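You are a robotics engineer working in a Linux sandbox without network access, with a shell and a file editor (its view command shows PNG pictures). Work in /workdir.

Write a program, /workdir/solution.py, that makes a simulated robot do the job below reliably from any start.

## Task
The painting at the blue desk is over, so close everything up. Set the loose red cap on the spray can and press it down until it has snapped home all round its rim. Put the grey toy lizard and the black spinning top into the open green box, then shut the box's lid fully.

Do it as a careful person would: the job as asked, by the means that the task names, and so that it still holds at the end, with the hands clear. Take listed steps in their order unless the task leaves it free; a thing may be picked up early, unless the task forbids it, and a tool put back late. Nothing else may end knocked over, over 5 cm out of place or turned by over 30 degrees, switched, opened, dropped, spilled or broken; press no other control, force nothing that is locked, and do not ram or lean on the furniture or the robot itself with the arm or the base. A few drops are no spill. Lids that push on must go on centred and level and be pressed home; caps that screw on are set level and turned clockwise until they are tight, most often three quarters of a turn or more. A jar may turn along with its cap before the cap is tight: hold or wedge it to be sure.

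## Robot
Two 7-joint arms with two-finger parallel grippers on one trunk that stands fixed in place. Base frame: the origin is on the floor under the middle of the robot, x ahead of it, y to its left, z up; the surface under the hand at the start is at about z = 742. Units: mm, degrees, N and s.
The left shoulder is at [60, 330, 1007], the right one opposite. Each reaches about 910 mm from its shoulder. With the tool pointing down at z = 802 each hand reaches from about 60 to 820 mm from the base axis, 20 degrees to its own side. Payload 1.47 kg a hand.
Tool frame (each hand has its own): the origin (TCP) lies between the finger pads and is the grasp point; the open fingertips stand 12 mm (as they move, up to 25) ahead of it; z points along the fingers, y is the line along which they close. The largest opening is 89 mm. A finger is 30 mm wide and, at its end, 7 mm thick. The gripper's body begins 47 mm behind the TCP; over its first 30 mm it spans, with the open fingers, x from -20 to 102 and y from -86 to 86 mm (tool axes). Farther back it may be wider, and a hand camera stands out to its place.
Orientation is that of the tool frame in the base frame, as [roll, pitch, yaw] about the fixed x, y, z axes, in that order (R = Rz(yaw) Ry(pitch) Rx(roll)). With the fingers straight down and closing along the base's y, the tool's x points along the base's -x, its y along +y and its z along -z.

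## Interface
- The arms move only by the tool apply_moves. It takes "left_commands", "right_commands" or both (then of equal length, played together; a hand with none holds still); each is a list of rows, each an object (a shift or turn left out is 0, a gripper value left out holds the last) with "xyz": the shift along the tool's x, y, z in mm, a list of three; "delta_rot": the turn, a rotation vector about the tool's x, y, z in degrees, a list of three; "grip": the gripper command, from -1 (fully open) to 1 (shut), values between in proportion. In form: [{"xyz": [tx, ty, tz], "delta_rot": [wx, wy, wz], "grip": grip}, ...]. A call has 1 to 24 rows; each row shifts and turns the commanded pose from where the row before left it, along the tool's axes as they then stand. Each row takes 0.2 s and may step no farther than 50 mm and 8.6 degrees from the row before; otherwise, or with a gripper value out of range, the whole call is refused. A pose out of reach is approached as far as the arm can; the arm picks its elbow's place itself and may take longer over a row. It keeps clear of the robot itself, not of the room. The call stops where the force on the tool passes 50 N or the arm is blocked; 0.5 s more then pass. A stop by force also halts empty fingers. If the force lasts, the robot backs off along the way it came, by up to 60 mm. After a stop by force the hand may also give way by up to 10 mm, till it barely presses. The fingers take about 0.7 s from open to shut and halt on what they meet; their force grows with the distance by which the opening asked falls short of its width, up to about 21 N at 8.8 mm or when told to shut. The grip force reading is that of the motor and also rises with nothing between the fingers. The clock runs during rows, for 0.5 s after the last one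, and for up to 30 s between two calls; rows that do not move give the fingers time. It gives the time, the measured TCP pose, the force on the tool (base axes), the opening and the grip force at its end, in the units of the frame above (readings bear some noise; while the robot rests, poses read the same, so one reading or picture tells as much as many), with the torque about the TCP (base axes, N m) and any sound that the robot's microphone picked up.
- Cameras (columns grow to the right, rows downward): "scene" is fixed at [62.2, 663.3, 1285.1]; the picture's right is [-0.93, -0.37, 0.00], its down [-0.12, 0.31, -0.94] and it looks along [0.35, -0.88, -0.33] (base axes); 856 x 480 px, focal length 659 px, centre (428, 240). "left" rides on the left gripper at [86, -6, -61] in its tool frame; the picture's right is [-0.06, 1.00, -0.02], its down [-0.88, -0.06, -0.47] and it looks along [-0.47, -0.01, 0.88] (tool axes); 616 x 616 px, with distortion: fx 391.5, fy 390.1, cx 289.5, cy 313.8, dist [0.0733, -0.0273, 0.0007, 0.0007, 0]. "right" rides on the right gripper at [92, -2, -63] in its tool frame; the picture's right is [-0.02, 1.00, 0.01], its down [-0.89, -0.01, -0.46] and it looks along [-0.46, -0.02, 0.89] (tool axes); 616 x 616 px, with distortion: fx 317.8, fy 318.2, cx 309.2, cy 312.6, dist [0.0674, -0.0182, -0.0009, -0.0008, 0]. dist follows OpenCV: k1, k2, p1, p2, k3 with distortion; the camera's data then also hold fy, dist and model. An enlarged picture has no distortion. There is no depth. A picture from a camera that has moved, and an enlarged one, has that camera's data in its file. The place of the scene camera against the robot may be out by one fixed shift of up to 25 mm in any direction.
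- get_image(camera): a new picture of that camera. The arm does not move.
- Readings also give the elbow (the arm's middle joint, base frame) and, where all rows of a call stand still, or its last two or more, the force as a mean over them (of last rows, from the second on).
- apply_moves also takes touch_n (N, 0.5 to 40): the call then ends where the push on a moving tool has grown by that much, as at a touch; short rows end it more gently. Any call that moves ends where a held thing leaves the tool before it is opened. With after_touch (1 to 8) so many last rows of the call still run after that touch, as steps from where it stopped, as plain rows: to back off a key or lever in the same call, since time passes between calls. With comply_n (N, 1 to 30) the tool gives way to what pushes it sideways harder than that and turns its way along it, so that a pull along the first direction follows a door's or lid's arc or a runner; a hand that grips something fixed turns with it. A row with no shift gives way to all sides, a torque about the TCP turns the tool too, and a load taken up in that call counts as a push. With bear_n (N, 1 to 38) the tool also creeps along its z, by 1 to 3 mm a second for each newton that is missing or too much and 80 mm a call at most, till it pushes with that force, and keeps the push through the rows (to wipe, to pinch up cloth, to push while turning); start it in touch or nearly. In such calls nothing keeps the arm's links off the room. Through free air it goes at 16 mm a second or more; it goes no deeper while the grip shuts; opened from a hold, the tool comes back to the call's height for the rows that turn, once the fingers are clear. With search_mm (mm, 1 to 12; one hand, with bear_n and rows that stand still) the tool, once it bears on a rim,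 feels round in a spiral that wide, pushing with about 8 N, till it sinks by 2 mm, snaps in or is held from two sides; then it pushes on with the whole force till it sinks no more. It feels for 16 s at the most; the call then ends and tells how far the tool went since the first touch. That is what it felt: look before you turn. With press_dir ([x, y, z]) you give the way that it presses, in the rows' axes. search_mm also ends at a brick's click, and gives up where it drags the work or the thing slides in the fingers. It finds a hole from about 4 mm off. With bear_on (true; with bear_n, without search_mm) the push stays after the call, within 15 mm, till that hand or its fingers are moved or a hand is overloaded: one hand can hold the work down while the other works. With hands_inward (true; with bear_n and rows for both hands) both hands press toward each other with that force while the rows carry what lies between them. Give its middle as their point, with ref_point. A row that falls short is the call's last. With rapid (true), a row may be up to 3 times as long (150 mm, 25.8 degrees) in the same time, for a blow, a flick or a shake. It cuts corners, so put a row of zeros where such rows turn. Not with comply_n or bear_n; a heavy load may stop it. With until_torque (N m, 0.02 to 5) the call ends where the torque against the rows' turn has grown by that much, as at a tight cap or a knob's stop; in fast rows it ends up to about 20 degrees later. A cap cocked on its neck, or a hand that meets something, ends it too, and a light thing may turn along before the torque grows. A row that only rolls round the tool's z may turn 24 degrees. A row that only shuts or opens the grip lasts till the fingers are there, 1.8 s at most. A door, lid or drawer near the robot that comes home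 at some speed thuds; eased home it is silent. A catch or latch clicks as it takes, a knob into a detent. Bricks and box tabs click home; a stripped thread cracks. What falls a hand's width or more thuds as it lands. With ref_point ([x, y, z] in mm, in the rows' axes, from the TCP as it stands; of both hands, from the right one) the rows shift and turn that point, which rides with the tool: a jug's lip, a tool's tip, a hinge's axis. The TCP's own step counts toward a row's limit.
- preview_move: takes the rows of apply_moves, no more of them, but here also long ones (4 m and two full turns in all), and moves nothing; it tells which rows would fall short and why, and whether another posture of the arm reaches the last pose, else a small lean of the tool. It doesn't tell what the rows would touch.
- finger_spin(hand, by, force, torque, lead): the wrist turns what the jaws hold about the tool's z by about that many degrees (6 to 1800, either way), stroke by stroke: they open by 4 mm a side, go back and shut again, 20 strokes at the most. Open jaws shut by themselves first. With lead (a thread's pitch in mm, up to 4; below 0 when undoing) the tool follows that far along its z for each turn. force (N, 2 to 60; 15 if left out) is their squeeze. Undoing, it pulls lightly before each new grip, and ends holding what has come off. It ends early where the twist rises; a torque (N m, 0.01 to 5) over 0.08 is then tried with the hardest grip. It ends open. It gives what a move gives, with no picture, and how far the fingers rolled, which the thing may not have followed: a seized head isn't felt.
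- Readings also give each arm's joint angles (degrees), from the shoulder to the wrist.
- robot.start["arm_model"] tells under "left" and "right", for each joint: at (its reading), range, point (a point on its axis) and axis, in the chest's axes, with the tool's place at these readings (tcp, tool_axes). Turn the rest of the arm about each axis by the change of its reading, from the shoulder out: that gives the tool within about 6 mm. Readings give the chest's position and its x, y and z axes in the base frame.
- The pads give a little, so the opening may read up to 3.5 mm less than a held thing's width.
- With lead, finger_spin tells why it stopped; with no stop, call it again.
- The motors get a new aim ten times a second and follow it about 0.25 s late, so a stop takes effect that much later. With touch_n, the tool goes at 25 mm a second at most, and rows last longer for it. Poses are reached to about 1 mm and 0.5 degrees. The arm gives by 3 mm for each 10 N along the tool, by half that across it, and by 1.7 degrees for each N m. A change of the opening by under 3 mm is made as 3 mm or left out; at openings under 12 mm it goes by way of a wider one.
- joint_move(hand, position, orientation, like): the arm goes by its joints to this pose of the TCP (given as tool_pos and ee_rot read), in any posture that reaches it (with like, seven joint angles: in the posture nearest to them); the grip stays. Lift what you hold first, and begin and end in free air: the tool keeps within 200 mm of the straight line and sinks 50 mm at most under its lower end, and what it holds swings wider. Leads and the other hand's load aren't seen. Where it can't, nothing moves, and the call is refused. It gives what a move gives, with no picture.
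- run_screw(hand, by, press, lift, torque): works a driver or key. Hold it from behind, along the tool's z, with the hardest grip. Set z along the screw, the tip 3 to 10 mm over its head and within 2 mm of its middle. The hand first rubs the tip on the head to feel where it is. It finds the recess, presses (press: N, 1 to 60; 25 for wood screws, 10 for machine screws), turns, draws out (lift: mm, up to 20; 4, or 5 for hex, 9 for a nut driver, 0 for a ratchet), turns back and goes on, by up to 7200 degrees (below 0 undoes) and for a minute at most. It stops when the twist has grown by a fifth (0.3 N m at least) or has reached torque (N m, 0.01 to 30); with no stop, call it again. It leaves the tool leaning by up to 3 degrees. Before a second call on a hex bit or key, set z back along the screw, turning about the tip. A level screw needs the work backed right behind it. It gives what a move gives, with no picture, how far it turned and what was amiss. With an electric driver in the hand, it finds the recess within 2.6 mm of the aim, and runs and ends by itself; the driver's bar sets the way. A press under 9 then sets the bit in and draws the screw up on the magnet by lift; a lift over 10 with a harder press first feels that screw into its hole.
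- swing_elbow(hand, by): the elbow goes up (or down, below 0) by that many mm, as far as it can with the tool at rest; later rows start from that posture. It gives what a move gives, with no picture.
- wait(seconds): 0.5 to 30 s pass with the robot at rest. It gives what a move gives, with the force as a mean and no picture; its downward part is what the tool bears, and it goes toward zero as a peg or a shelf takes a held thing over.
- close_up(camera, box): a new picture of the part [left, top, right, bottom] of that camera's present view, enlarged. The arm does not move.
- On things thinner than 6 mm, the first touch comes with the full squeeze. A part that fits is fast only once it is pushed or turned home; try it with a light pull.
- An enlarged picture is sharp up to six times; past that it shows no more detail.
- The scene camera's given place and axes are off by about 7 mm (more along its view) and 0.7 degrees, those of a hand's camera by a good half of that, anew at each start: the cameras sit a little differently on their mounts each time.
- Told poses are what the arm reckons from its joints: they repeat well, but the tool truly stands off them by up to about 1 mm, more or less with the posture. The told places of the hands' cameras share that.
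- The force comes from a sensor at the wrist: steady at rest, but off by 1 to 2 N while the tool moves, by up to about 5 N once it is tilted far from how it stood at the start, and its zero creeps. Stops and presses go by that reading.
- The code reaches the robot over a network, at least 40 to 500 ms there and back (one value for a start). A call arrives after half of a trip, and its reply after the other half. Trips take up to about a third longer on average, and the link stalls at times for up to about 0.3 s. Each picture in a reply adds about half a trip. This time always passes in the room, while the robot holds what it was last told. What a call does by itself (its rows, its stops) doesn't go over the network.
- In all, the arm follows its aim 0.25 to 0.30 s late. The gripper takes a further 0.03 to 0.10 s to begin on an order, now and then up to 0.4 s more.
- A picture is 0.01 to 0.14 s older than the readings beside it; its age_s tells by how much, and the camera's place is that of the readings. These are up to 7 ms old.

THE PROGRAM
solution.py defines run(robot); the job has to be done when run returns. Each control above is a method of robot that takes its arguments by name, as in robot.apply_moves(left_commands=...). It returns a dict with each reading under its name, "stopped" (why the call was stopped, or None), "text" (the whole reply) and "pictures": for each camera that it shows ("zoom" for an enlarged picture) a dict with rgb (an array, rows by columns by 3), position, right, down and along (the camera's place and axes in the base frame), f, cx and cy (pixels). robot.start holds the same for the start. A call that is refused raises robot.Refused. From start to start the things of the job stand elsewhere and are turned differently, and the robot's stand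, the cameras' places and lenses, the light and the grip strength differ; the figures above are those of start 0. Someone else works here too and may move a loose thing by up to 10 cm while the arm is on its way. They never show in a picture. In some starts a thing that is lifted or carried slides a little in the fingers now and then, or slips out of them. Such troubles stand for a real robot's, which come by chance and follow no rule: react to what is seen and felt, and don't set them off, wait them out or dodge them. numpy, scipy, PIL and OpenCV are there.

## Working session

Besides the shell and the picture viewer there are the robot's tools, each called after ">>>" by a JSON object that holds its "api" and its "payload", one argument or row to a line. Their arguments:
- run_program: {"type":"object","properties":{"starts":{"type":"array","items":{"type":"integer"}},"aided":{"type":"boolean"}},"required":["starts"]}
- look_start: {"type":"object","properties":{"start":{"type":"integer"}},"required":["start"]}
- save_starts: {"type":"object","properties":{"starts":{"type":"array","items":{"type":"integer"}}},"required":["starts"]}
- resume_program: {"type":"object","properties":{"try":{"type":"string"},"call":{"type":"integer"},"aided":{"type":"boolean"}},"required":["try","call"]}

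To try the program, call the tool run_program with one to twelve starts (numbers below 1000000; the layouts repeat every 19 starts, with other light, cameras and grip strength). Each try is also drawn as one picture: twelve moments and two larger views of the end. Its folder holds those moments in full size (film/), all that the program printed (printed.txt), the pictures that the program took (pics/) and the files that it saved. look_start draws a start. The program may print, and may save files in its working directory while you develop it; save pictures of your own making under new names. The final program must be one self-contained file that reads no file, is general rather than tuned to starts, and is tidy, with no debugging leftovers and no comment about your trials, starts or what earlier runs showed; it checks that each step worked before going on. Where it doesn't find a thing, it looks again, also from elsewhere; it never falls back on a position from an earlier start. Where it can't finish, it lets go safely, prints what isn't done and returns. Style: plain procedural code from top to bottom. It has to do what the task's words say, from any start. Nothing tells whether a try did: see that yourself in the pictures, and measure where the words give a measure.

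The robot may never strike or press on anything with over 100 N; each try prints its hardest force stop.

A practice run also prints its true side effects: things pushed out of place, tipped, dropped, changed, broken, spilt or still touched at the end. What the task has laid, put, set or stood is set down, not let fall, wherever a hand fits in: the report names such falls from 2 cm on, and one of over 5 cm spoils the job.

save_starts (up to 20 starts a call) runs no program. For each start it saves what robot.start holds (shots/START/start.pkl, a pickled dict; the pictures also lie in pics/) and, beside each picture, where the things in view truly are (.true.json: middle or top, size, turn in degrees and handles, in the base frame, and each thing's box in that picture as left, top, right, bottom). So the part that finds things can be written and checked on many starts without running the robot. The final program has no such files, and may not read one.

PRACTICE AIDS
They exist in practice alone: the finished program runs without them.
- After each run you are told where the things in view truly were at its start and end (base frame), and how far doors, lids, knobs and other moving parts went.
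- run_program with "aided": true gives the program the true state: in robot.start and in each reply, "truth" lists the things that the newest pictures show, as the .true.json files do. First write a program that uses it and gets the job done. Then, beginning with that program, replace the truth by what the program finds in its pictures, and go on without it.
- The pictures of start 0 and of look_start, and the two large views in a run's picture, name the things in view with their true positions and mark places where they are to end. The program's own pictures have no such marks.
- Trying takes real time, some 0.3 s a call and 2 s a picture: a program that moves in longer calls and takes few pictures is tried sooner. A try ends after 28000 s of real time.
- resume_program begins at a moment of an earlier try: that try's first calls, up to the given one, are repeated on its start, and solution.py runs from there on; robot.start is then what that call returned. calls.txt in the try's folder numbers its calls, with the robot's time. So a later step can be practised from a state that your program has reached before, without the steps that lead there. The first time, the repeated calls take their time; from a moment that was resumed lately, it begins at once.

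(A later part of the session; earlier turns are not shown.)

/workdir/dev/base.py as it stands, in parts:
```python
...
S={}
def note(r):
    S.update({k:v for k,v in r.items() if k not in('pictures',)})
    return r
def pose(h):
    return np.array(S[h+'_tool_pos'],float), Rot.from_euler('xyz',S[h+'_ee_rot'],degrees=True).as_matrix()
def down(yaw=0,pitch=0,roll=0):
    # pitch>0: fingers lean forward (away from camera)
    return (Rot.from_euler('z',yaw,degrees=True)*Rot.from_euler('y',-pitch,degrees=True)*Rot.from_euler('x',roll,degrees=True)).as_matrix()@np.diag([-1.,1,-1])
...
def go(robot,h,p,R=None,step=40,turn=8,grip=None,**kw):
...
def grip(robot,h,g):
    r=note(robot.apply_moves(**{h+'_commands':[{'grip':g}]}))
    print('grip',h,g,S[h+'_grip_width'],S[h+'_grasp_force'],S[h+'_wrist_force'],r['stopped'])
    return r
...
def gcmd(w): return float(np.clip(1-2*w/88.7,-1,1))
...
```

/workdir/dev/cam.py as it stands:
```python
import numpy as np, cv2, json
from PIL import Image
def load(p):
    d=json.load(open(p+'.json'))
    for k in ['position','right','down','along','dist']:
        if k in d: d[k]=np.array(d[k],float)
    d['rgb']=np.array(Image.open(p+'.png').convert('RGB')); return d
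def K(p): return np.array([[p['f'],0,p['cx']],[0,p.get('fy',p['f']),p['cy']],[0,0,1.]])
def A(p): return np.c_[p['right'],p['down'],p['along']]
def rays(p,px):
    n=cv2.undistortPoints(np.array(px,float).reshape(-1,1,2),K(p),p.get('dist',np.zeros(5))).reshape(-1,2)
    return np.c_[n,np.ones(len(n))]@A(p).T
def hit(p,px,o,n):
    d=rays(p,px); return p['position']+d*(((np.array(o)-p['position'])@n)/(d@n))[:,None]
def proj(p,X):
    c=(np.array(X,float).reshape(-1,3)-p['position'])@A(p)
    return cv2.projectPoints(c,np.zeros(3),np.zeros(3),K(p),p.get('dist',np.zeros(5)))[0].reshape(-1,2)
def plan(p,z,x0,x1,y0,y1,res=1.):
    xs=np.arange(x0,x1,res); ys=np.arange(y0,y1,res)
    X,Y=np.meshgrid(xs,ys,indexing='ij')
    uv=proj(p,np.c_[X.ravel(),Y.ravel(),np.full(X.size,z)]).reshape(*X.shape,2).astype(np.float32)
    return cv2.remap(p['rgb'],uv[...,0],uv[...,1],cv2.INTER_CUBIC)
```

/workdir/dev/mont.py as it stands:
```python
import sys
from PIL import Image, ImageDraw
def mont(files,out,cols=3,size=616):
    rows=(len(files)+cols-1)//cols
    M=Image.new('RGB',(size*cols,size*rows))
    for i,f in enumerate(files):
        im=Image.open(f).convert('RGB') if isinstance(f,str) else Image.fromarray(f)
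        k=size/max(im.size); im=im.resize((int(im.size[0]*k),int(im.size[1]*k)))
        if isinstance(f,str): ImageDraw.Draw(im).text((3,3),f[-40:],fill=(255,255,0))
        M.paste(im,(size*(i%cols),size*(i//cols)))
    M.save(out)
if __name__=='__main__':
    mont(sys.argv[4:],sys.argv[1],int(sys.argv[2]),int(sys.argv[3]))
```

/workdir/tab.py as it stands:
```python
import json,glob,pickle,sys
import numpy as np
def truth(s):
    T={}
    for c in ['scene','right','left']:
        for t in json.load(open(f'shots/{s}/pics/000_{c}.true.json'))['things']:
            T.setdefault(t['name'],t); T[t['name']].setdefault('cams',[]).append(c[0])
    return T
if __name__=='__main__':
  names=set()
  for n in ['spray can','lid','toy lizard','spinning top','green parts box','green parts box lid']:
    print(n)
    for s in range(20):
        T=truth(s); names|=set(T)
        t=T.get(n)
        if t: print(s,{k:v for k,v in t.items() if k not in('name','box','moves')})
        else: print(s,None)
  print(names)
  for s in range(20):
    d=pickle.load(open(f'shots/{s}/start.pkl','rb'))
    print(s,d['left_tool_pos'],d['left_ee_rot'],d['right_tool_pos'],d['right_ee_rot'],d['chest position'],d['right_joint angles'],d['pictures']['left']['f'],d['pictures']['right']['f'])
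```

```bash
cd /workdir && python3 - <<'E'
from tab import truth
import json
names=set()
for L in range(19):
    T={}
    for s in (L,L+19,L+38):
        for k,v in truth(s).items(): T.setdefault(k,v)
        break
    names|=set(T)
    f=lambda n:(tuple(int(x) for x in T[n]['centre'][:2])+(int(T[n].get('yaw',0)),)) if n in T else None
    print(L,'can',f('spray can'),'cap',f('lid'),'box',f('green parts box'),'liz',f('toy lizard'),'top',f('spinning top'))
print(names)
for s in (0,19,38,57): 
    T=truth(s); print({k:T[k]['centre'] for k in ('spray can','lid','green parts box','toy lizard','spinning top') if k in T})
E
```

```text
0 can (459, 45, 94) cap (453, 137, -96) box (393, -129, -93) liz (676, -421, -72) top (667, -259, -53)
1 can (358, -69, -87) cap (463, 42, -64) box (430, -200, -82) liz (711, -522, -86) top (704, -377, 136)
2 can (298, 222, 134) cap (375, 170, -59) box (367, -122, -98) liz (653, -417, -87) top (654, -272, -153)
3 can (386, 51, -16) cap (416, 156, -49) box (380, -105, -94) liz (690, -372, -81) top (653, -213, 104)
4 can (438, -42, -89) cap (391, 81, -124) box (376, -168, -102) liz (633, -499, -94) top (641, -340, 159)
5 can (315, 62, -139) cap (481, 130, -55) box (376, -124, -104) liz (640, -454, -77) top (629, -319, -18)
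6 can (323, 51, -105) cap (420, 164, -118) box (345, -101, -94) liz (619, -415, -90) top (599, -280, -20)
7 can (330, 59, -126) cap (402, 131, -147) box (372, -120, -86) liz (673, -389, -82) top (670, -246, 36)
8 can (303, 176, -156) cap (389, 127, -132) box (374, -120, -98) liz (676, -391, -78) top (625, -255, -106)
9 can (339, 30, 138) cap (420, 137, -93) box (362, -114, -90) liz (673, -386, -81) top (665, -260, -109)
10 can (305, 105, -165) cap (345, 201, -105) box (362, -88, -80) liz (669, -357, -76) top (631, -231, -75)
11 can (466, -6, -98) cap (446, 84, -145) box (365, -140, -81) liz (635, -457, -85) top (651, -319, -177)
12 can (423, 91, 114) cap (474, 212, -84) box (435, -90, -84) liz (727, -393, -66) top (700, -243, -47)
13 can (316, 50, -105) cap (422, 153, -56) box (373, -121, -89) liz (655, -416, -88) top (621, -267, 30)
14 can (374, 219, -70) cap (517, 198, -56) box (467, -55, -78) liz (790, -313, -64) top (759, -176, -49)
15 can (300, 23, -101) cap (372, 201, -107) box (353, -110, -87) liz (619, -439, -88) top (633, -304, -123)
16 can (310, 155, -83) cap (424, 156, -121) box (425, -107, -87) liz (730, -378, -83) top (738, -240, 23)
17 can (262, 127, 8) cap (403, 185, -69) box (347, -100, -93) liz (642, -393, -71) top (641, -241, -155)
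18 can (315, 164, 138) cap (406, 86, -67) box (376, -165, -96) liz (656, -469, -86) top (658, -324, -41)
{'spool feeder lid', 'lid', 'black tray', 'spinning top', 'green parts box lid', 'open printer preheat button', 'nozzle tray', 'model tree', 'open printer gantry', 'gantry lead', 'filament spool', 'spool feeder', 'model tower', 'green parts box inside', 'spray can', 'open printer stop button', 'toy lizard', 'green parts box', 'open printer start button', 'spool feeder dry button', 'brass nozzle'}
{'spray can': [459.0, 45.0, 828.0], 'lid': [453.0, 137.0, 766.0], 'green parts box': [393.0, -129.0, 801.0], 'toy lizard': [676.0, -421.0, 747.0], 'spinning top': [667.0, -259.0, 768.0]}
{'spray can': [459.0, 45.0, 828.0], 'lid': [453.0, 137.0, 766.0], 'green parts box': [393.0, -129.0, 801.0], 'toy lizard': [676.0, -422.0, 747.0], 'spinning top': [667.0, -260.0, 768.0]}
{'spray can': [459.0, 45.0, 828.0], 'lid': [453.0, 137.0, 766.0], 'green parts box': [393.0, -129.0, 801.0], 'toy lizard': [676.0, -421.0, 747.0], 'spinning top': [667.0, -259.0, 768.0]}
{'spray can': [459.0, 45.0, 828.0], 'lid': [453.0, 137.0, 766.0], 'green parts box': [393.0, -129.0, 801.0], 'toy lizard': [676.0, -421.0, 747.0], 'spinning top': [667.0, -259.0, 768.0]}
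```

```bash
cd /workdir && python3 dev/mont.py v/a.png 3 616 runs/007_start0/pics/{005_right,009_right,013_right,017_right,021_right,022_zoom}.png runs/002_start0/pics/{004_zoom,009_right,010_zoom}.png
```

```text
(no output)
```

View /workdir/v/a.png

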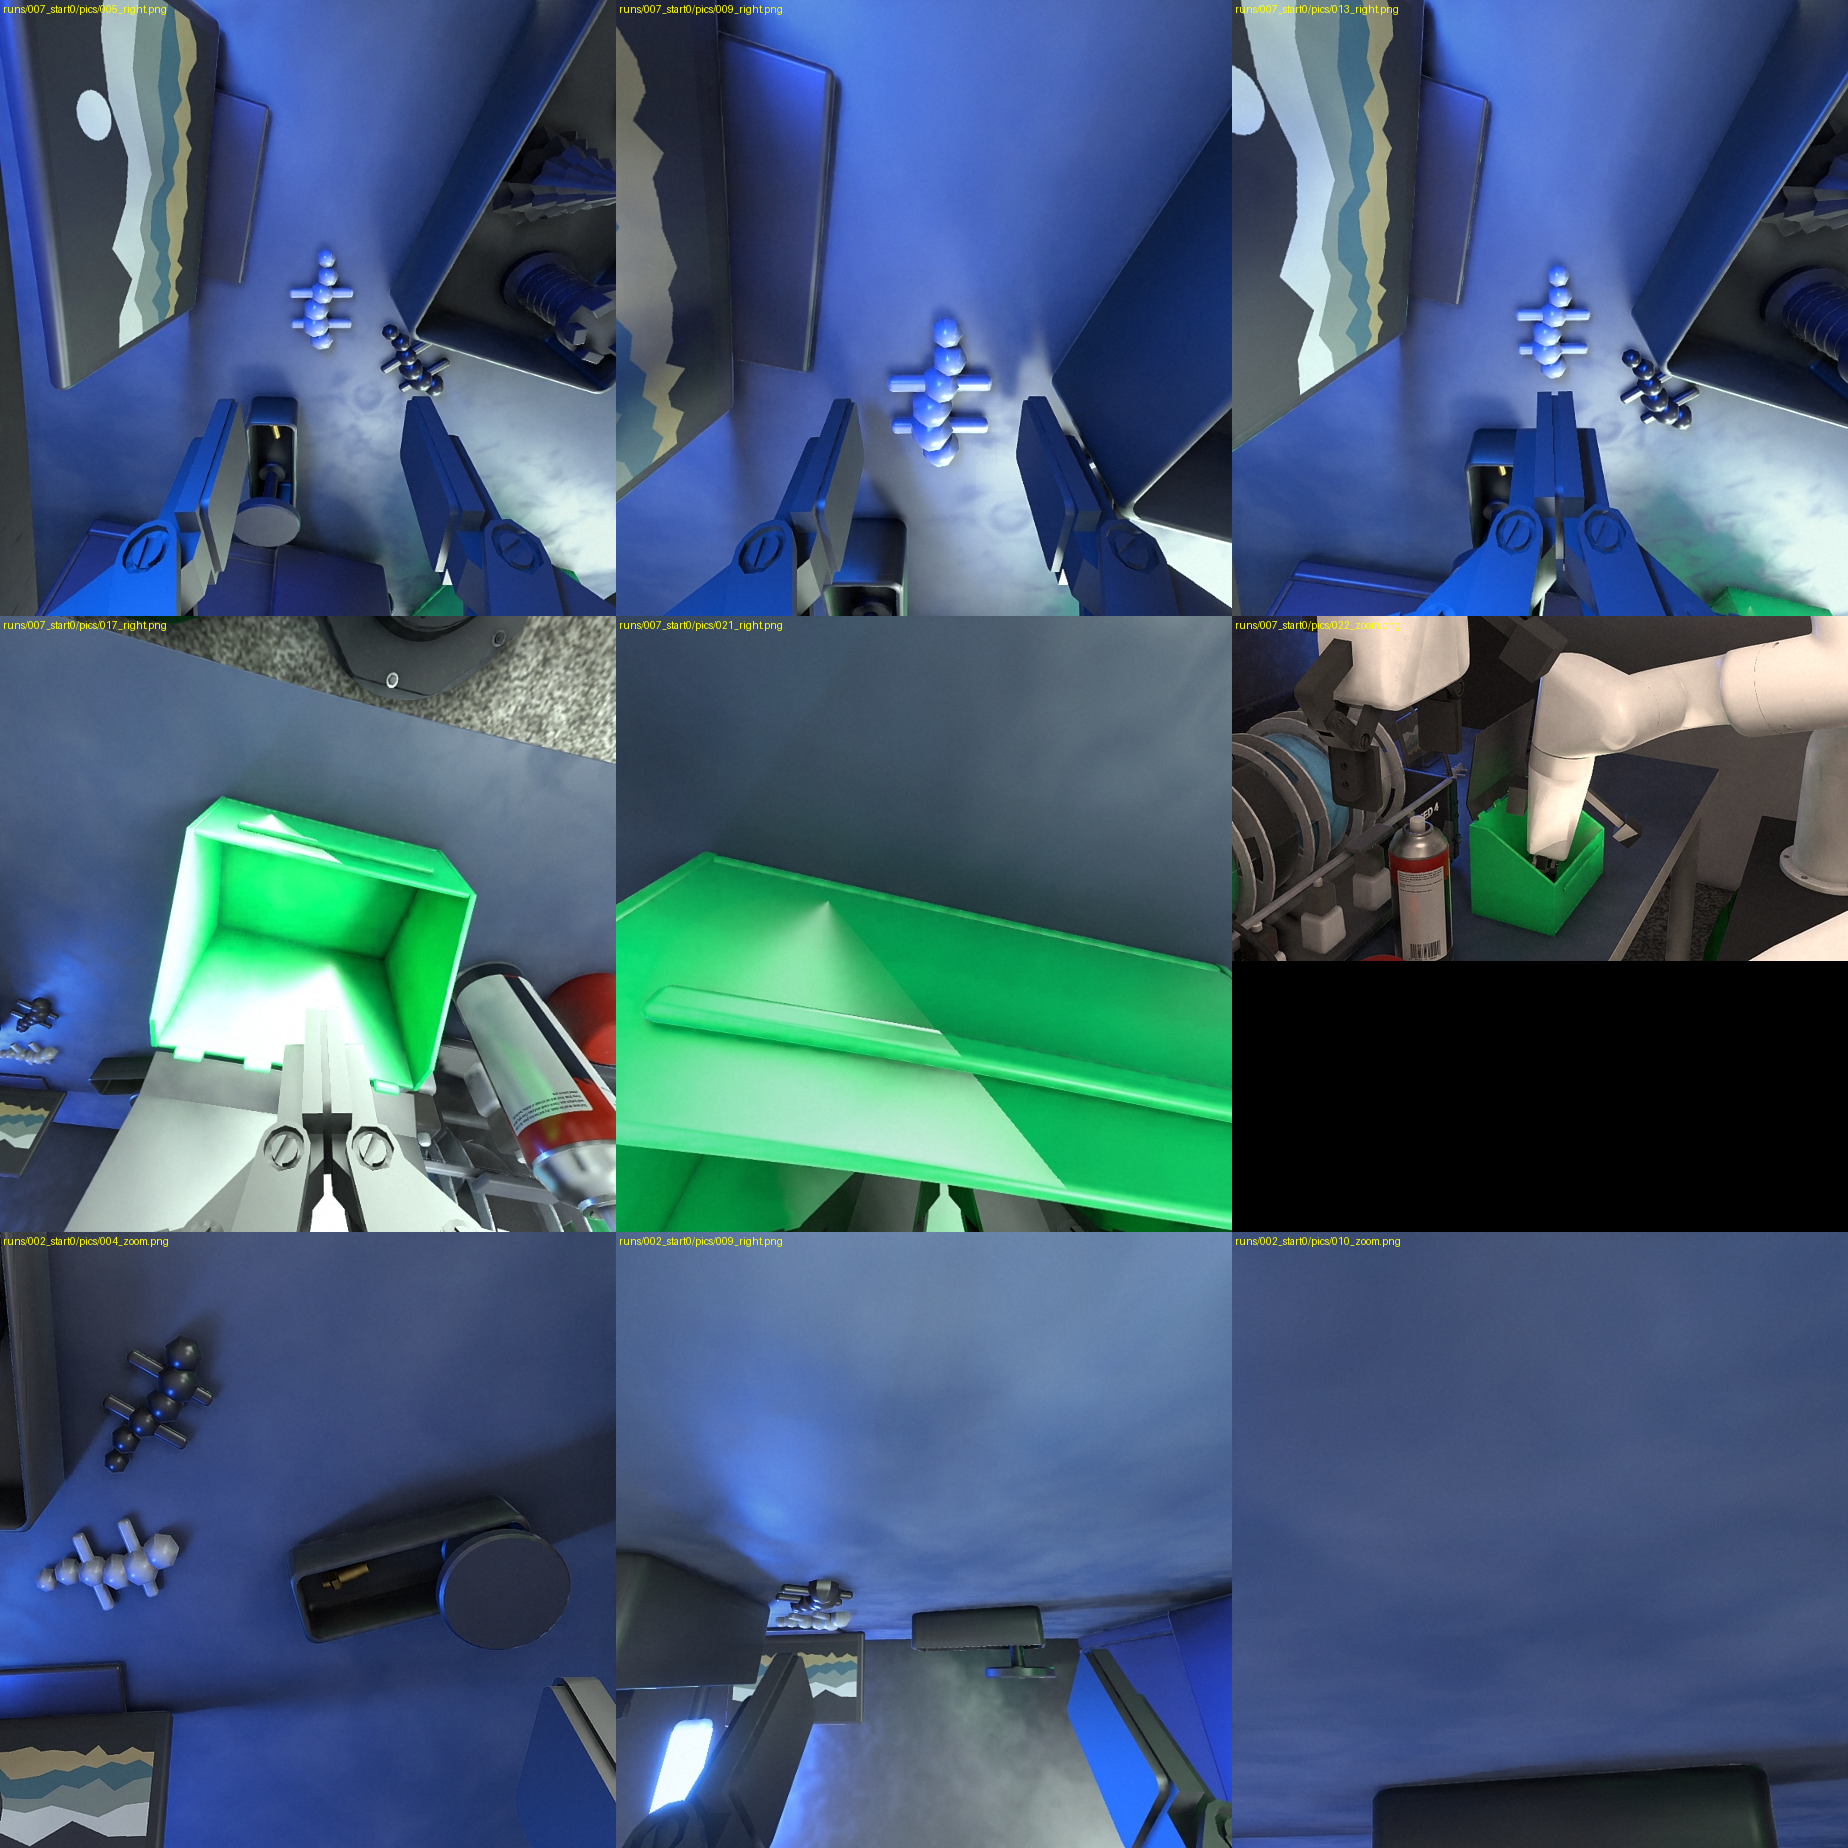

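```bash
cd /workdir && cat dev/base.py - > solution.py <<'E'
def run(robot):
    note(robot.start); sc=robot.start['pictures']['scene']
    a,dn,rt,c=[np.array(sc[k],float) for k in('along','down','right','position')]
    go(robot,'right',[300,-250,1070],down(20)); go(robot,'right',[330,-400,960],down(30))
    p=c+520*a+20*dn
    R=np.c_[np.cross(-rt,dn),-rt,dn]; U,_,V=np.linalg.svd(R); R=U@V
    out=[]
    for turn,ws in((0,(48,66,88,0)),(90,(48,))):
        go(robot,'left',p,R@Rot.from_euler('z',turn,degrees=True).as_matrix())
        for w in ws:
            grip(robot,'left',gcmd(w))
            z=robot.close_up(camera='scene',box=[268,10,588,330])['pictures']['zoom']
            out.append((z,pose('left'),S['left_grip_width']))
    pickle.dump(out,open('g.pkl','wb'))
E
```

```text
(no output)
```

>>> {"api": "run_program", "payload": {
  "starts": [0],
  "aided": true
}}

```text
start 0: the program ran to its end; ended at 17 s after 14 calls; force stops 0; side effects: none; picture: runs/011_start0/film.png
truly, at the start (base frame, mm): spray can middle [459.0, 45.0, 828.0], turned 94.0 degrees; toy lizard middle [676.0, -421.0, 747.0], turned -72.0 degrees; green parts box inside top [395.0, -129.0, 745.0], turned -93.0 degrees; spinning top middle [667.0, -259.0, 768.0], turned -53.0 degrees; green parts box lid middle [446.0, -132.0, 917.0], turned to 112.0 degrees (shut 0.0, open 112.0); spool feeder lid middle [674.0, 38.0, 934.0], turned to -0.0 degrees (shut 0.0, open 72.0); lid middle [453.0, 137.0, 766.0], turned -96.0 degrees; gantry lead middle [521.0, 281.0, 821.0]; green parts box middle [393.0, -129.0, 801.0], turned -93.0 degrees; filament spool middle [686.0, 83.0, 864.0], turned -2.0 degrees; filament spool middle [684.0, -5.0, 864.0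], turned -2.0 degrees; filament spool middle [688.0, 171.0, 864.0], turned 177.0 degrees; open printer preheat button middle [390.0, 310.0, 767.0], slid to -0.0 (shut 0.0, open 3.0); filament spool middle [681.0, -93.0, 864.0], turned -2.0 degrees; open printer stop button middle [391.0, 338.0, 767.0], slid to -0.0 (shut 0.0, open 3.0); spool feeder dry button middle [524.0, -154.0, 776.0], slid to -0.0 (shut 0.0, open 3.0)
truly, at the end (base frame, mm): spray can middle [459.0, 45.0, 828.0], turned 94.0 degrees; toy lizard middle [676.0, -421.0, 747.0], turned -72.0 degrees; green parts box inside top [395.0, -129.0, 745.0], turned -93.0 degrees; spinning top middle [667.0, -259.0, 768.0], turned -53.0 degrees; green parts box lid middle [446.0, -132.0, 917.0], turned to 112.0 degrees (shut 0.0, open 112.0); model tower middle [560.0, -472.0, 774.0], turned -92.0 degrees; green parts box middle [393.0, -129.0, 801.0], turned -93.0 degrees; model tower middle [560.0, -565.0, 774.0], turned -12.0 degrees; black tray middle [580.0, -519.0, 767.0], turned -92.0 degrees; toy lizard middle [602.0, -396.0, 747.0], turned -32.0 degrees; model tree middle [600.0, -520.0, 778.0], turned -52.0 degrees; spool feeder dry button middle [524.0, -154.0, 776.0], slid to -0.0 (shut 0.0, open 3.0); open printer preheat button middle [390.0, 310.0, 767.0], slid to -0.0 (shut 0.0, open 3.0); open printer stop button middle [391.0, 338.0, 767.0], slid to -0.0 (shut 0.0, open 3.0); open printer start button middle [392.0, 366.0, 767.0], slid to -0.0 (shut 0.0, open 3.0); lid middle [453.0, 137.0, 766.0], turned -96.0 degrees
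truly, parts that move: green parts box lid turns from 0 (shut) to 112 (open) degrees: 112 at the start, 112 to 112 on the way, 112 at the end; spool feeder lid turns from 0 (shut) to 72 (open) degrees: -0 at the start, -0 to -0 on the way, -0 at the end; open printer preheat button slides from 0 (shut) to 3 (open) mm: -0 at the start, -0 to -0 on the way, -0 at the end; open printer stop button slides from 0 (shut) to 3 (open) mm: -0 at the start, -0 to -0 on the way, -0 at the end; spool feeder dry button slides from 0 (shut) to 3 (open) mm: -0 at the start, -0 to -0 on the way, -0 at the end; open printer start button slides from 0 (shut) to 3 (open) mm: -0 at the start, -0 to -0 on the way, -0 at the end
go right [ 300 -250 1070] -> [ 299.7 -250.4 1069.6] rot err 0.17  [-0.4, -0.1, -0.3] [-64.9, -74.1, 36.7, 132.2, 38.7, 112.8, 123.7] 
go right [ 330 -400  960] -> [ 329.8 -399.5  959.7] rot err 0.32  [0.2, -0.3, 0.0] [-75.1, -60.3, 46.1, 148.5, 39.0, 83.9, 97.4] 
go left [ 240.3  214.  1092.2] -> [ 241.1  214.1 1091.7] rot err 0.19  [0.0, 0.1, 0.0] [100.3, -48.4, -33.7, 124.7, -23.2, 117.1, -175.2] 
grip left -0.08229988726042836 47.6 0.0 [0.0, 0.2, -0.3] None
grip left -0.48816234498308897 65.6 0.1 [0.0, 0.1, -0.1] None
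grip left -0.9842164599774521 87.7 0.2 [0.0, 0.1, -0.2] None
grip left 1.0 0.0 16.2 [0.0, 0.2, -0.3] None
go left [ 240.3  214.  1092.2] -> [ 240.7  213.7 1092.1] rot err 7.0  [-0.1, 0.1, -0.3] [175.1, -97.3, -28.1, 114.3, -22.6, 155.5, -175.4] 
grip left -0.08229988726042836 48.3 0.1 [-0.2, 0.2, 0.0] None
```

```bash
cd /workdir && python3 - <<'E'
import sys; sys.path.insert(0,'dev')
from cam import *; import pickle
O=pickle.load(open('runs/011_start0/g.pkl','rb'))
ims=[]
for i in (0,2,3,4):
    z,(p,R),w=O[i]
    for k in ('position','right','down','along'): z[k]=np.array(z[k],float)
    k=3.5
    zs=np.arange(-170,40,1/k); ys=np.arange(-120,120,1/k)
    Z,Y=np.meshgrid(zs,ys,indexing='ij')
    ax=R[:,1] if i<4 else R[:,0]
    X=p+Y.reshape(-1,1)*ax+Z.reshape(-1,1)*R[:,2]
    uv=proj(z,X).reshape(*Z.shape,2).astype(np.float32)
    im=cv2.remap(z['rgb'],uv[...,0],uv[...,1],cv2.INTER_CUBIC)
    im=(255*(im/255.)**0.6).astype(np.uint8)
    for y in range(-120,120,10):
        for zz in range(-170,40,10):
            cv2.circle(im,(int((y+120)*k),int((zz+170)*k)),2 if y%50==0 and zz%50==0 else 1,(255,0,0) if y%50==0 or zz%50==0 else (255,255,0),-1)
    ims.append(im)
Image.fromarray(np.vstack([np.hstack(ims[:2]),np.hstack(ims[2:])])).save('v/a.png')
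E
```

```text
(no output)
```

View /workdir/v/a.png

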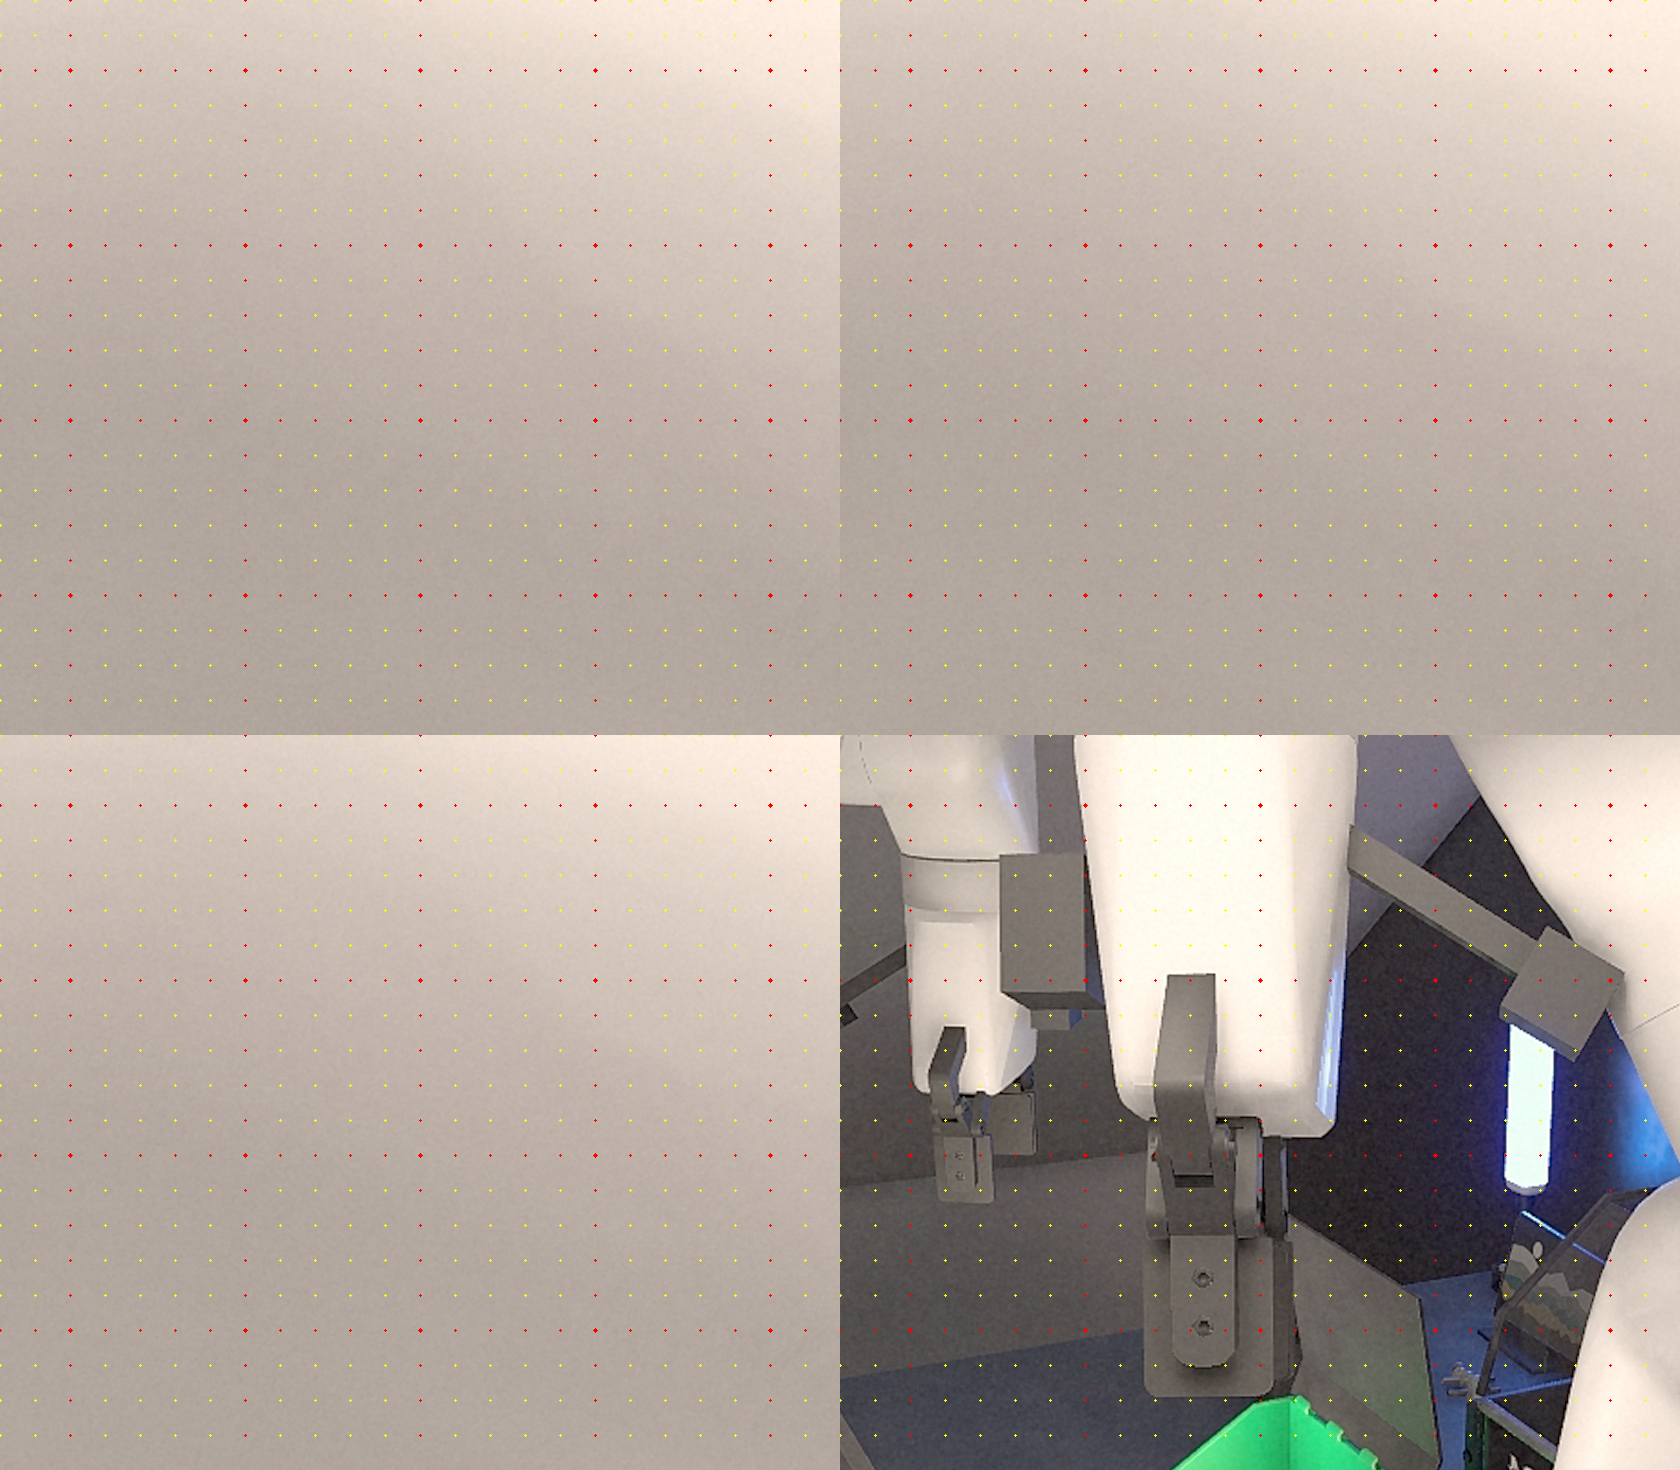

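```bash
cd /workdir && sed -i 's/R=np.c_\[np.cross(-rt,dn),-rt,dn\]/R=np.c_[np.cross(rt,dn),rt,dn]/; s/((0,(48,66,88,0)),(90,(48,)))/((0,(48,66,88,0)),)/' solution.py && tail -12 solution.py
```

```text
    a,dn,rt,c=[np.array(sc[k],float) for k in('along','down','right','position')]
    go(robot,'right',[300,-250,1070],down(20)); go(robot,'right',[330,-400,960],down(30))
    p=c+520*a+20*dn
    R=np.c_[np.cross(rt,dn),rt,dn]; U,_,V=np.linalg.svd(R); R=U@V
    out=[]
    for turn,ws in((0,(48,66,88,0)),):
        go(robot,'left',p,R@Rot.from_euler('z',turn,degrees=True).as_matrix())
        for w in ws:
            grip(robot,'left',gcmd(w))
            z=robot.close_up(camera='scene',box=[268,10,588,330])['pictures']['zoom']
            out.append((z,pose('left'),S['left_grip_width']))
    pickle.dump(out,open('g.pkl','wb'))
```

>>> {"api": "run_program", "payload": {
  "starts": [0],
  "aided": true
}}

```text
start 0: the program ran to its end; ended at 13 s after 11 calls; force stops 0; side effects: none; picture: runs/012_start0/film.png
truly, at the start (base frame, mm): spray can middle [459.0, 45.0, 828.0], turned 94.0 degrees; toy lizard middle [676.0, -421.0, 747.0], turned -72.0 degrees; green parts box inside top [395.0, -129.0, 745.0], turned -93.0 degrees; spinning top middle [667.0, -259.0, 768.0], turned -53.0 degrees; green parts box lid middle [446.0, -132.0, 917.0], turned to 112.0 degrees (shut 0.0, open 112.0); spool feeder lid middle [674.0, 38.0, 934.0], turned to -0.0 degrees (shut 0.0, open 72.0); lid middle [453.0, 137.0, 766.0], turned -96.0 degrees; gantry lead middle [521.0, 281.0, 821.0]; green parts box middle [393.0, -129.0, 801.0], turned -93.0 degrees; filament spool middle [686.0, 83.0, 864.0], turned -2.0 degrees; filament spool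 middle [684.0, -5.0, 864.0], turned -2.0 degrees; filament spool middle [688.0, 171.0, 864.0], turned 177.0 degrees; open printer preheat button middle [390.0, 310.0, 767.0], slid to -0.0 (shut 0.0, open 3.0); filament spool middle [681.0, -93.0, 864.0], turned -2.0 degrees; open printer stop button middle [391.0, 338.0, 767.0], slid to -0.0 (shut 0.0, open 3.0); spool feeder dry button middle [524.0, -154.0, 776.0], slid to -0.0 (shut 0.0, open 3.0)
truly, at the end (base frame, mm): spray can middle [459.0, 45.0, 828.0], turned 94.0 degrees; toy lizard middle [676.0, -421.0, 747.0], turned -72.0 degrees; green parts box inside top [395.0, -129.0, 745.0], turned -93.0 degrees; spinning top middle [667.0, -259.0, 768.0], turned -53.0 degrees; green parts box lid middle [446.0, -132.0, 917.0], turned to 112.0 degrees (shut 0.0, open 112.0); model tower middle [560.0, -472.0, 774.0], turned -92.0 degrees; green parts box middle [393.0, -129.0, 801.0], turned -93.0 degrees; model tower middle [560.0, -565.0, 774.0], turned -12.0 degrees; black tray middle [580.0, -519.0, 767.0], turned -92.0 degrees; toy lizard middle [602.0, -396.0, 747.0], turned -32.0 degrees; model tree middle [600.0, -520.0, 778.0], turned -52.0 degrees; spool feeder dry button middle [524.0, -154.0, 776.0], slid to -0.0 (shut 0.0, open 3.0); open printer preheat button middle [390.0, 310.0, 767.0], slid to -0.0 (shut 0.0, open 3.0); open printer stop button middle [391.0, 338.0, 767.0], slid to -0.0 (shut 0.0, open 3.0); open printer start button middle [392.0, 366.0, 767.0], slid to -0.0 (shut 0.0, open 3.0); lid middle [453.0, 137.0, 766.0], turned -96.0 degrees
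truly, parts that move: green parts box lid turns from 0 (shut) to 112 (open) degrees: 112 at the start, 112 to 112 on the way, 112 at the end; spool feeder lid turns from 0 (shut) to 72 (open) degrees: -0 at the start, -0 to -0 on the way, -0 at the end; open printer preheat button slides from 0 (shut) to 3 (open) mm: -0 at the start, -0 to -0 on the way, -0 at the end; open printer stop button slides from 0 (shut) to 3 (open) mm: -0 at the start, -0 to -0 on the way, -0 at the end; spool feeder dry button slides from 0 (shut) to 3 (open) mm: -0 at the start, -0 to -0 on the way, -0 at the end; open printer start button slides from 0 (shut) to 3 (open) mm: -0 at the start, -0 to -0 on the way, -0 at the end
go right [ 300 -250 1070] -> [ 299.7 -250.4 1069.6] rot err 0.17  [-0.4, -0.1, -0.3] [-64.9, -74.1, 36.7, 132.2, 38.7, 112.8, 123.7] 
go right [ 330 -400  960] -> [ 329.8 -399.5  959.7] rot err 0.32  [0.2, -0.3, 0.0] [-75.1, -60.3, 46.1, 148.5, 39.0, 83.9, 97.4] 
go left [ 240.3  214.  1092.2] -> [ 239.9  214.2 1092.6] rot err 0.23  [-0.4, 0.6, -0.2] [19.6, -38.3, 15.5, 127.2, -2.4, 105.6, -38.0] 
grip left -0.08229988726042836 47.6 0.0 [-0.2, 0.2, -0.2] None
grip left -0.48816234498308897 65.6 0.1 [-0.3, 0.2, -0.1] None
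grip left -0.9842164599774521 87.7 0.2 [-0.3, 0.2, -0.1] None
grip left 1.0 0.0 16.2 [-0.2, 0.2, -0.2] None
```

```bash
cd /workdir && python3 - <<'E'
import sys; sys.path.insert(0,'dev')
from cam import *; import pickle
O=pickle.load(open('runs/012_start0/g.pkl','rb'))
ims=[]
for i in (0,2):
    z,(p,R),w=O[i]
    for k in ('position','right','down','along'): z[k]=np.array(z[k],float)
    k=3.5
    zs=np.arange(-170,40,1/k); ys=np.arange(-100,100,1/k)
    Z,Y=np.meshgrid(zs,ys,indexing='ij')
    X=p+Y.reshape(-1,1)*R[:,1]+Z.reshape(-1,1)*R[:,2]
    uv=proj(z,X).reshape(*Z.shape,2).astype(np.float32)
    im=cv2.remap(z['rgb'],uv[...,0],uv[...,1],cv2.INTER_CUBIC)
    im=(255*(im/255.)**0.6).astype(np.uint8)
    for y in range(-100,100,10):
        for zz in range(-170,40,10):
            cv2.circle(im,(int((y+100)*k),int((zz+170)*k)),2 if y%50==0 and zz%50==0 else 1,(255,0,0) if y%50==0 or zz%50==0 else (255,255,0),-1)
    ims.append(im)
Image.fromarray(np.hstack(ims)).save('v/a.png')
from tab import truth
for L in range(19):
    T={}
    for s in (L,L+19,L+38):
        for k,v in truth(s).items(): T.setdefault(k,v)
    if 'black tray' not in T: continue
    l=T['toy lizard']; t=T['black tray']
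    a=np.radians(t['yaw']); e=np.array([[np.cos(a),np.sin(a)],[-np.sin(a),np.cos(a)]])
    C=np.array([t['centre'][:2]+e[0]*i*t['size'][0]/2+e[1]*j*t['size'][1]/2 for i in(-1,1) for j in(-1,1)])-l['centre'][:2]
    c=C[np.argmin(np.hypot(*C.T))]; a=np.radians(l['yaw']+180)
    print(L,l['size'],'corner along head %.0f across %.0f'%(c@[np.cos(a),np.sin(a)],c@[-np.sin(a),np.cos(a)]),'tray yaw rel',t['yaw']-l['yaw'],t['size'], T['spinning top']['size'],T['spinning top']['foot_top_z'][1]-l['foot_top_z'][0])
E
```

```text
3 [68.0, 40.0, 11.0] corner along head 7 across 94 tray yaw rel 1.0 [177.0, 119.0, 50.0] [50.0, 50.0, 45.0] 49.0
6 [68.0, 40.0, 11.0] corner along head -28 across 45 tray yaw rel -21.0 [179.0, 116.0, 51.0] [50.0, 50.0, 45.0] 49.0
7 [68.0, 40.0, 11.0] corner along head -22 across 42 tray yaw rel -6.0 [178.0, 113.0, 49.0] [50.0, 50.0, 45.0] 49.0
10 [68.0, 40.0, 11.0] corner along head -16 across 39 tray yaw rel -10.0 [171.0, 116.0, 49.0] [50.0, 50.0, 45.0] 49.0
12 [68.0, 40.0, 11.0] corner along head 34 across 86 tray yaw rel -13.0 [174.0, 117.0, 51.0] [50.0, 50.0, 45.0] 49.0
```

View /workdir/v/a.png

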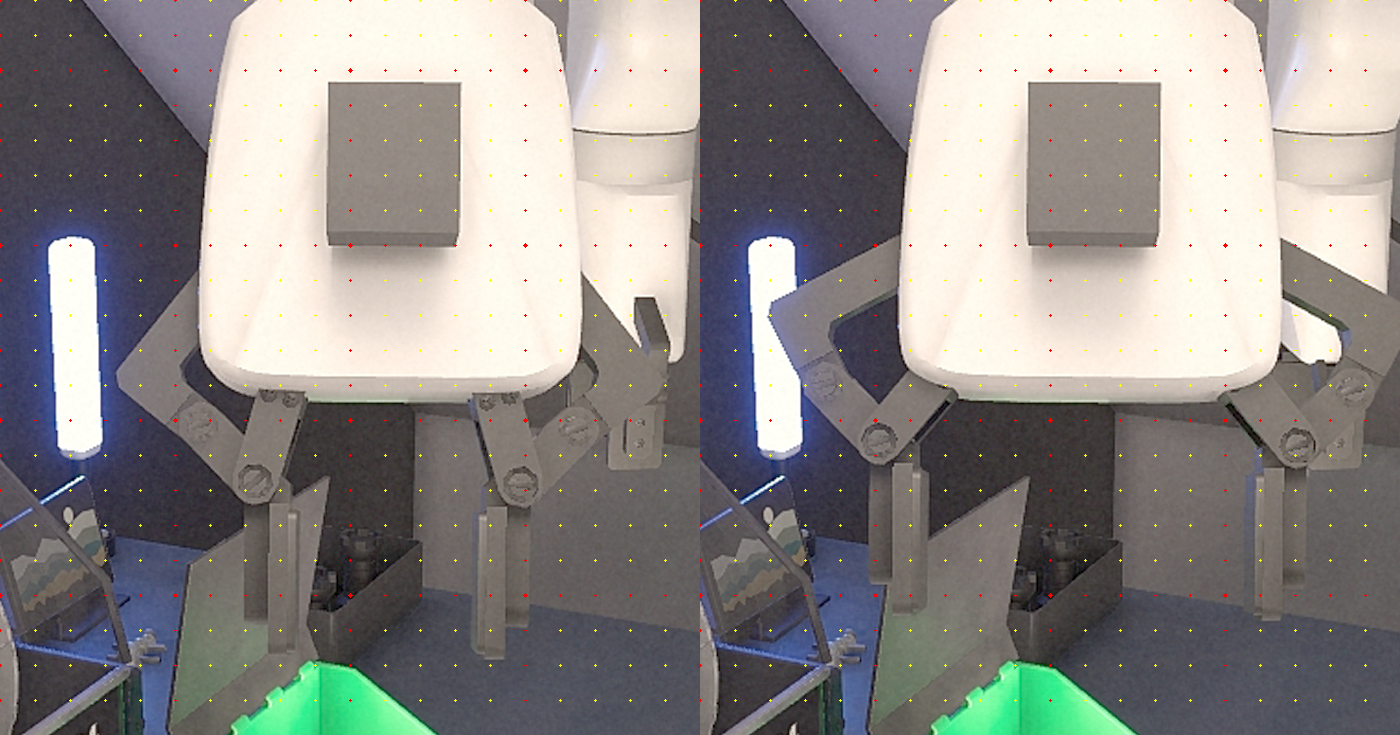

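```bash
cd /workdir && df -h . | tail -1 && cat > dev/opt_box.py <<'E'
import numpy as np
from scipy.spatial.transform import Rotation as Rot
from scipy.spatial import cKDTree
from scipy.optimize import differential_evolution
def tip(w): return 12+np.sqrt(55**2-(w/2-8.9)**2)-42.04
def seg(a,b,st=3):
    a,b=np.array(a,float),np.array(b,float); return np.linspace(a,b,int(np.linalg.norm(b-a)/st)+2)
def hand(w):
    t=tip(w); h=w/2; P=[]
    for sx in(-1,1):
      for sy in(-1,1):
        m=np.array([sx,sy,1])
        for a,b in [((16,h+8,t),(16,h+8,t-42)),((9,h+15,t-9),(9,h+15,t-42)),((14,h+18.5,t-47),(9,h+18.5,t-47)),((9,h+18,t-46),(7,58.5+.325*w,t-78)),((7,58.5+.325*w,t-78),(7,52,-88)),
                    ((20,0,-49),(20,44,-49)),((20,44,-49),(21,52,-60)),((21,52,-60),(32,48,-150)),((0,52,-60),(21,52,-60)),((21,0,-60),(40,0,-160)),((45,0,-170),(50,0,-250)),((32,32,-170),(36,36,-250))]:
            P.append(seg(a,b)*m)
    for sy in(-1,1):
        P+= [seg((-56,18*sy,-90),(-56,18*sy,-135)),seg((72,20*sy,-68),(105,20*sy,-58)),seg((28,10*sy,-120),(80,10*sy,-88))]
    return np.vstack(P)
def box(k=.97):
    a,b=50.5*k,75*k; P=[]   # inner faces, origin inner centre on the desk
    for g in (0,4):
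      for u in np.arange(-a-g,a+g+.1,1):
        H=min(119*k,70*k+(u+a+4)*np.tan(np.radians(32)))
        for s in(-1,1): P.append(seg((u,s*(b+g),0),(u,s*(b+g),H),1.5))
      for v in np.arange(-b,b,1.5):
        P.append(seg((-a-g,v,0),(-a-g,v,72*k),1.5)); P.append(seg((a+g,v,0),(a+g,v,119*k),1.5))
    for v in np.arange(-b,b,1.5): P.append(seg((a-5,v,120*k),(a-5-22,v,235*k),1.5))
    return cKDTree(np.vstack(P))
B=[box(.97),box(1.05)]
def Rm(yaw,pitch,roll): return (Rot.from_rotvec([roll,-pitch,0],degrees=True)*Rot.from_euler('z',yaw,degrees=True)).as_matrix()@np.diag([-1.,1,-1])
def clear(x,H,O,drop):
    R=Rm(*x[2:]); o=O@R.T; p=np.array([x[0],x[1],3.5+drop-o[:,2].min()])
    X=np.vstack([H@R.T,o])+p
    X=np.vstack([X-R[:,2]*d for d in (0,5,10,16,24,35,50,80,120)])
    return min(b.query(X,distance_upper_bound=25)[0].min() for b in B),p[2]
if __name__=='__main__':
    t=tip(40); s=12
    liz=np.vstack([seg((s-34,0,t+1),(s+34,0,t+1)),seg((s-14,-20,t+1),(s-14,20,t+1)),seg((s+7,-20,t+1),(s+7,20,t+1))])
    H=hand(46)
    for pitch in (6,10,14):
      for yaw in (0,15,25,32,38):
       for roll in (0,8):
        best=max((clear([u,v,yaw,pitch,roll],H,liz,0),u,v) for u in range(-4,17,4) for v in range(0,25,4))
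        print('liz',pitch,yaw,roll,np.round(best[0],1),best[1:])
E
cd dev && time python3 opt_box.py
```

```text
/dev/vda        252G  1.9G   80G   3% /
liz 6 0 0 [ 0.8 33. ] (4, 0)
liz 6 0 8 [ 0.4 32.7] (8, 12)
liz 6 15 0 [ 0.4 32.8] (-4, 24)
liz 6 15 8 [ 0.3 34.2] (0, 16)
liz 6 25 0 [ 0.4 32.6] (-4, 0)
liz 6 25 8 [ 0.3 35. ] (-4, 24)
liz 6 32 0 [ 0.3 32.3] (0, 16)
liz 6 32 8 [ 0.4 35.4] (-4, 16)
liz 6 38 0 [ 0.3 32. ] (0, 20)
liz 6 38 8 [ 0.3 35.7] (-4, 4)
liz 10 0 0 [ 0.8 35.9] (-4, 0)
liz 10 0 8 [ 0.6 35.7] (4, 12)
liz 10 15 0 [ 0.5 35.7] (4, 0)
liz 10 15 8 [ 1.2 37. ] (0, 12)
liz 10 25 0 [ 1.5 35.2] (0, 0)
liz 10 25 8 [ 1.9 37.6] (0, 12)
liz 10 32 0 [ 0.7 34.7] (0, 8)
liz 10 32 8 [ 1.7 37.8] (-4, 16)
liz 10 38 0 [ 0.3 34.2] (0, 16)
liz 10 38 8 [ 0.8 37.9] (-4, 16)
liz 14 0 0 [ 0.9 38.7] (0, 0)
liz 14 0 8 [ 1.1 38.4] (0, 12)
liz 14 15 0 [ 0.6 38.3] (4, 0)
liz 14 15 8 [ 0.9 39.7] (0, 16)
liz 14 25 0 [ 2.5 37.7] (0, 0)
liz 14 25 8 [ 2.9 40.1] (0, 16)
liz 14 32 0 [ 2.2 37. ] (4, 8)
liz 14 32 8 [ 5.  40.1] (0, 12)
liz 14 38 0 [ 0.6 36.4] (8, 8)
liz 14 38 8 [ 3.3 40. ] (4, 20)
real	2m42.496s
user	2m42.510s
sys	0m0.048s
```

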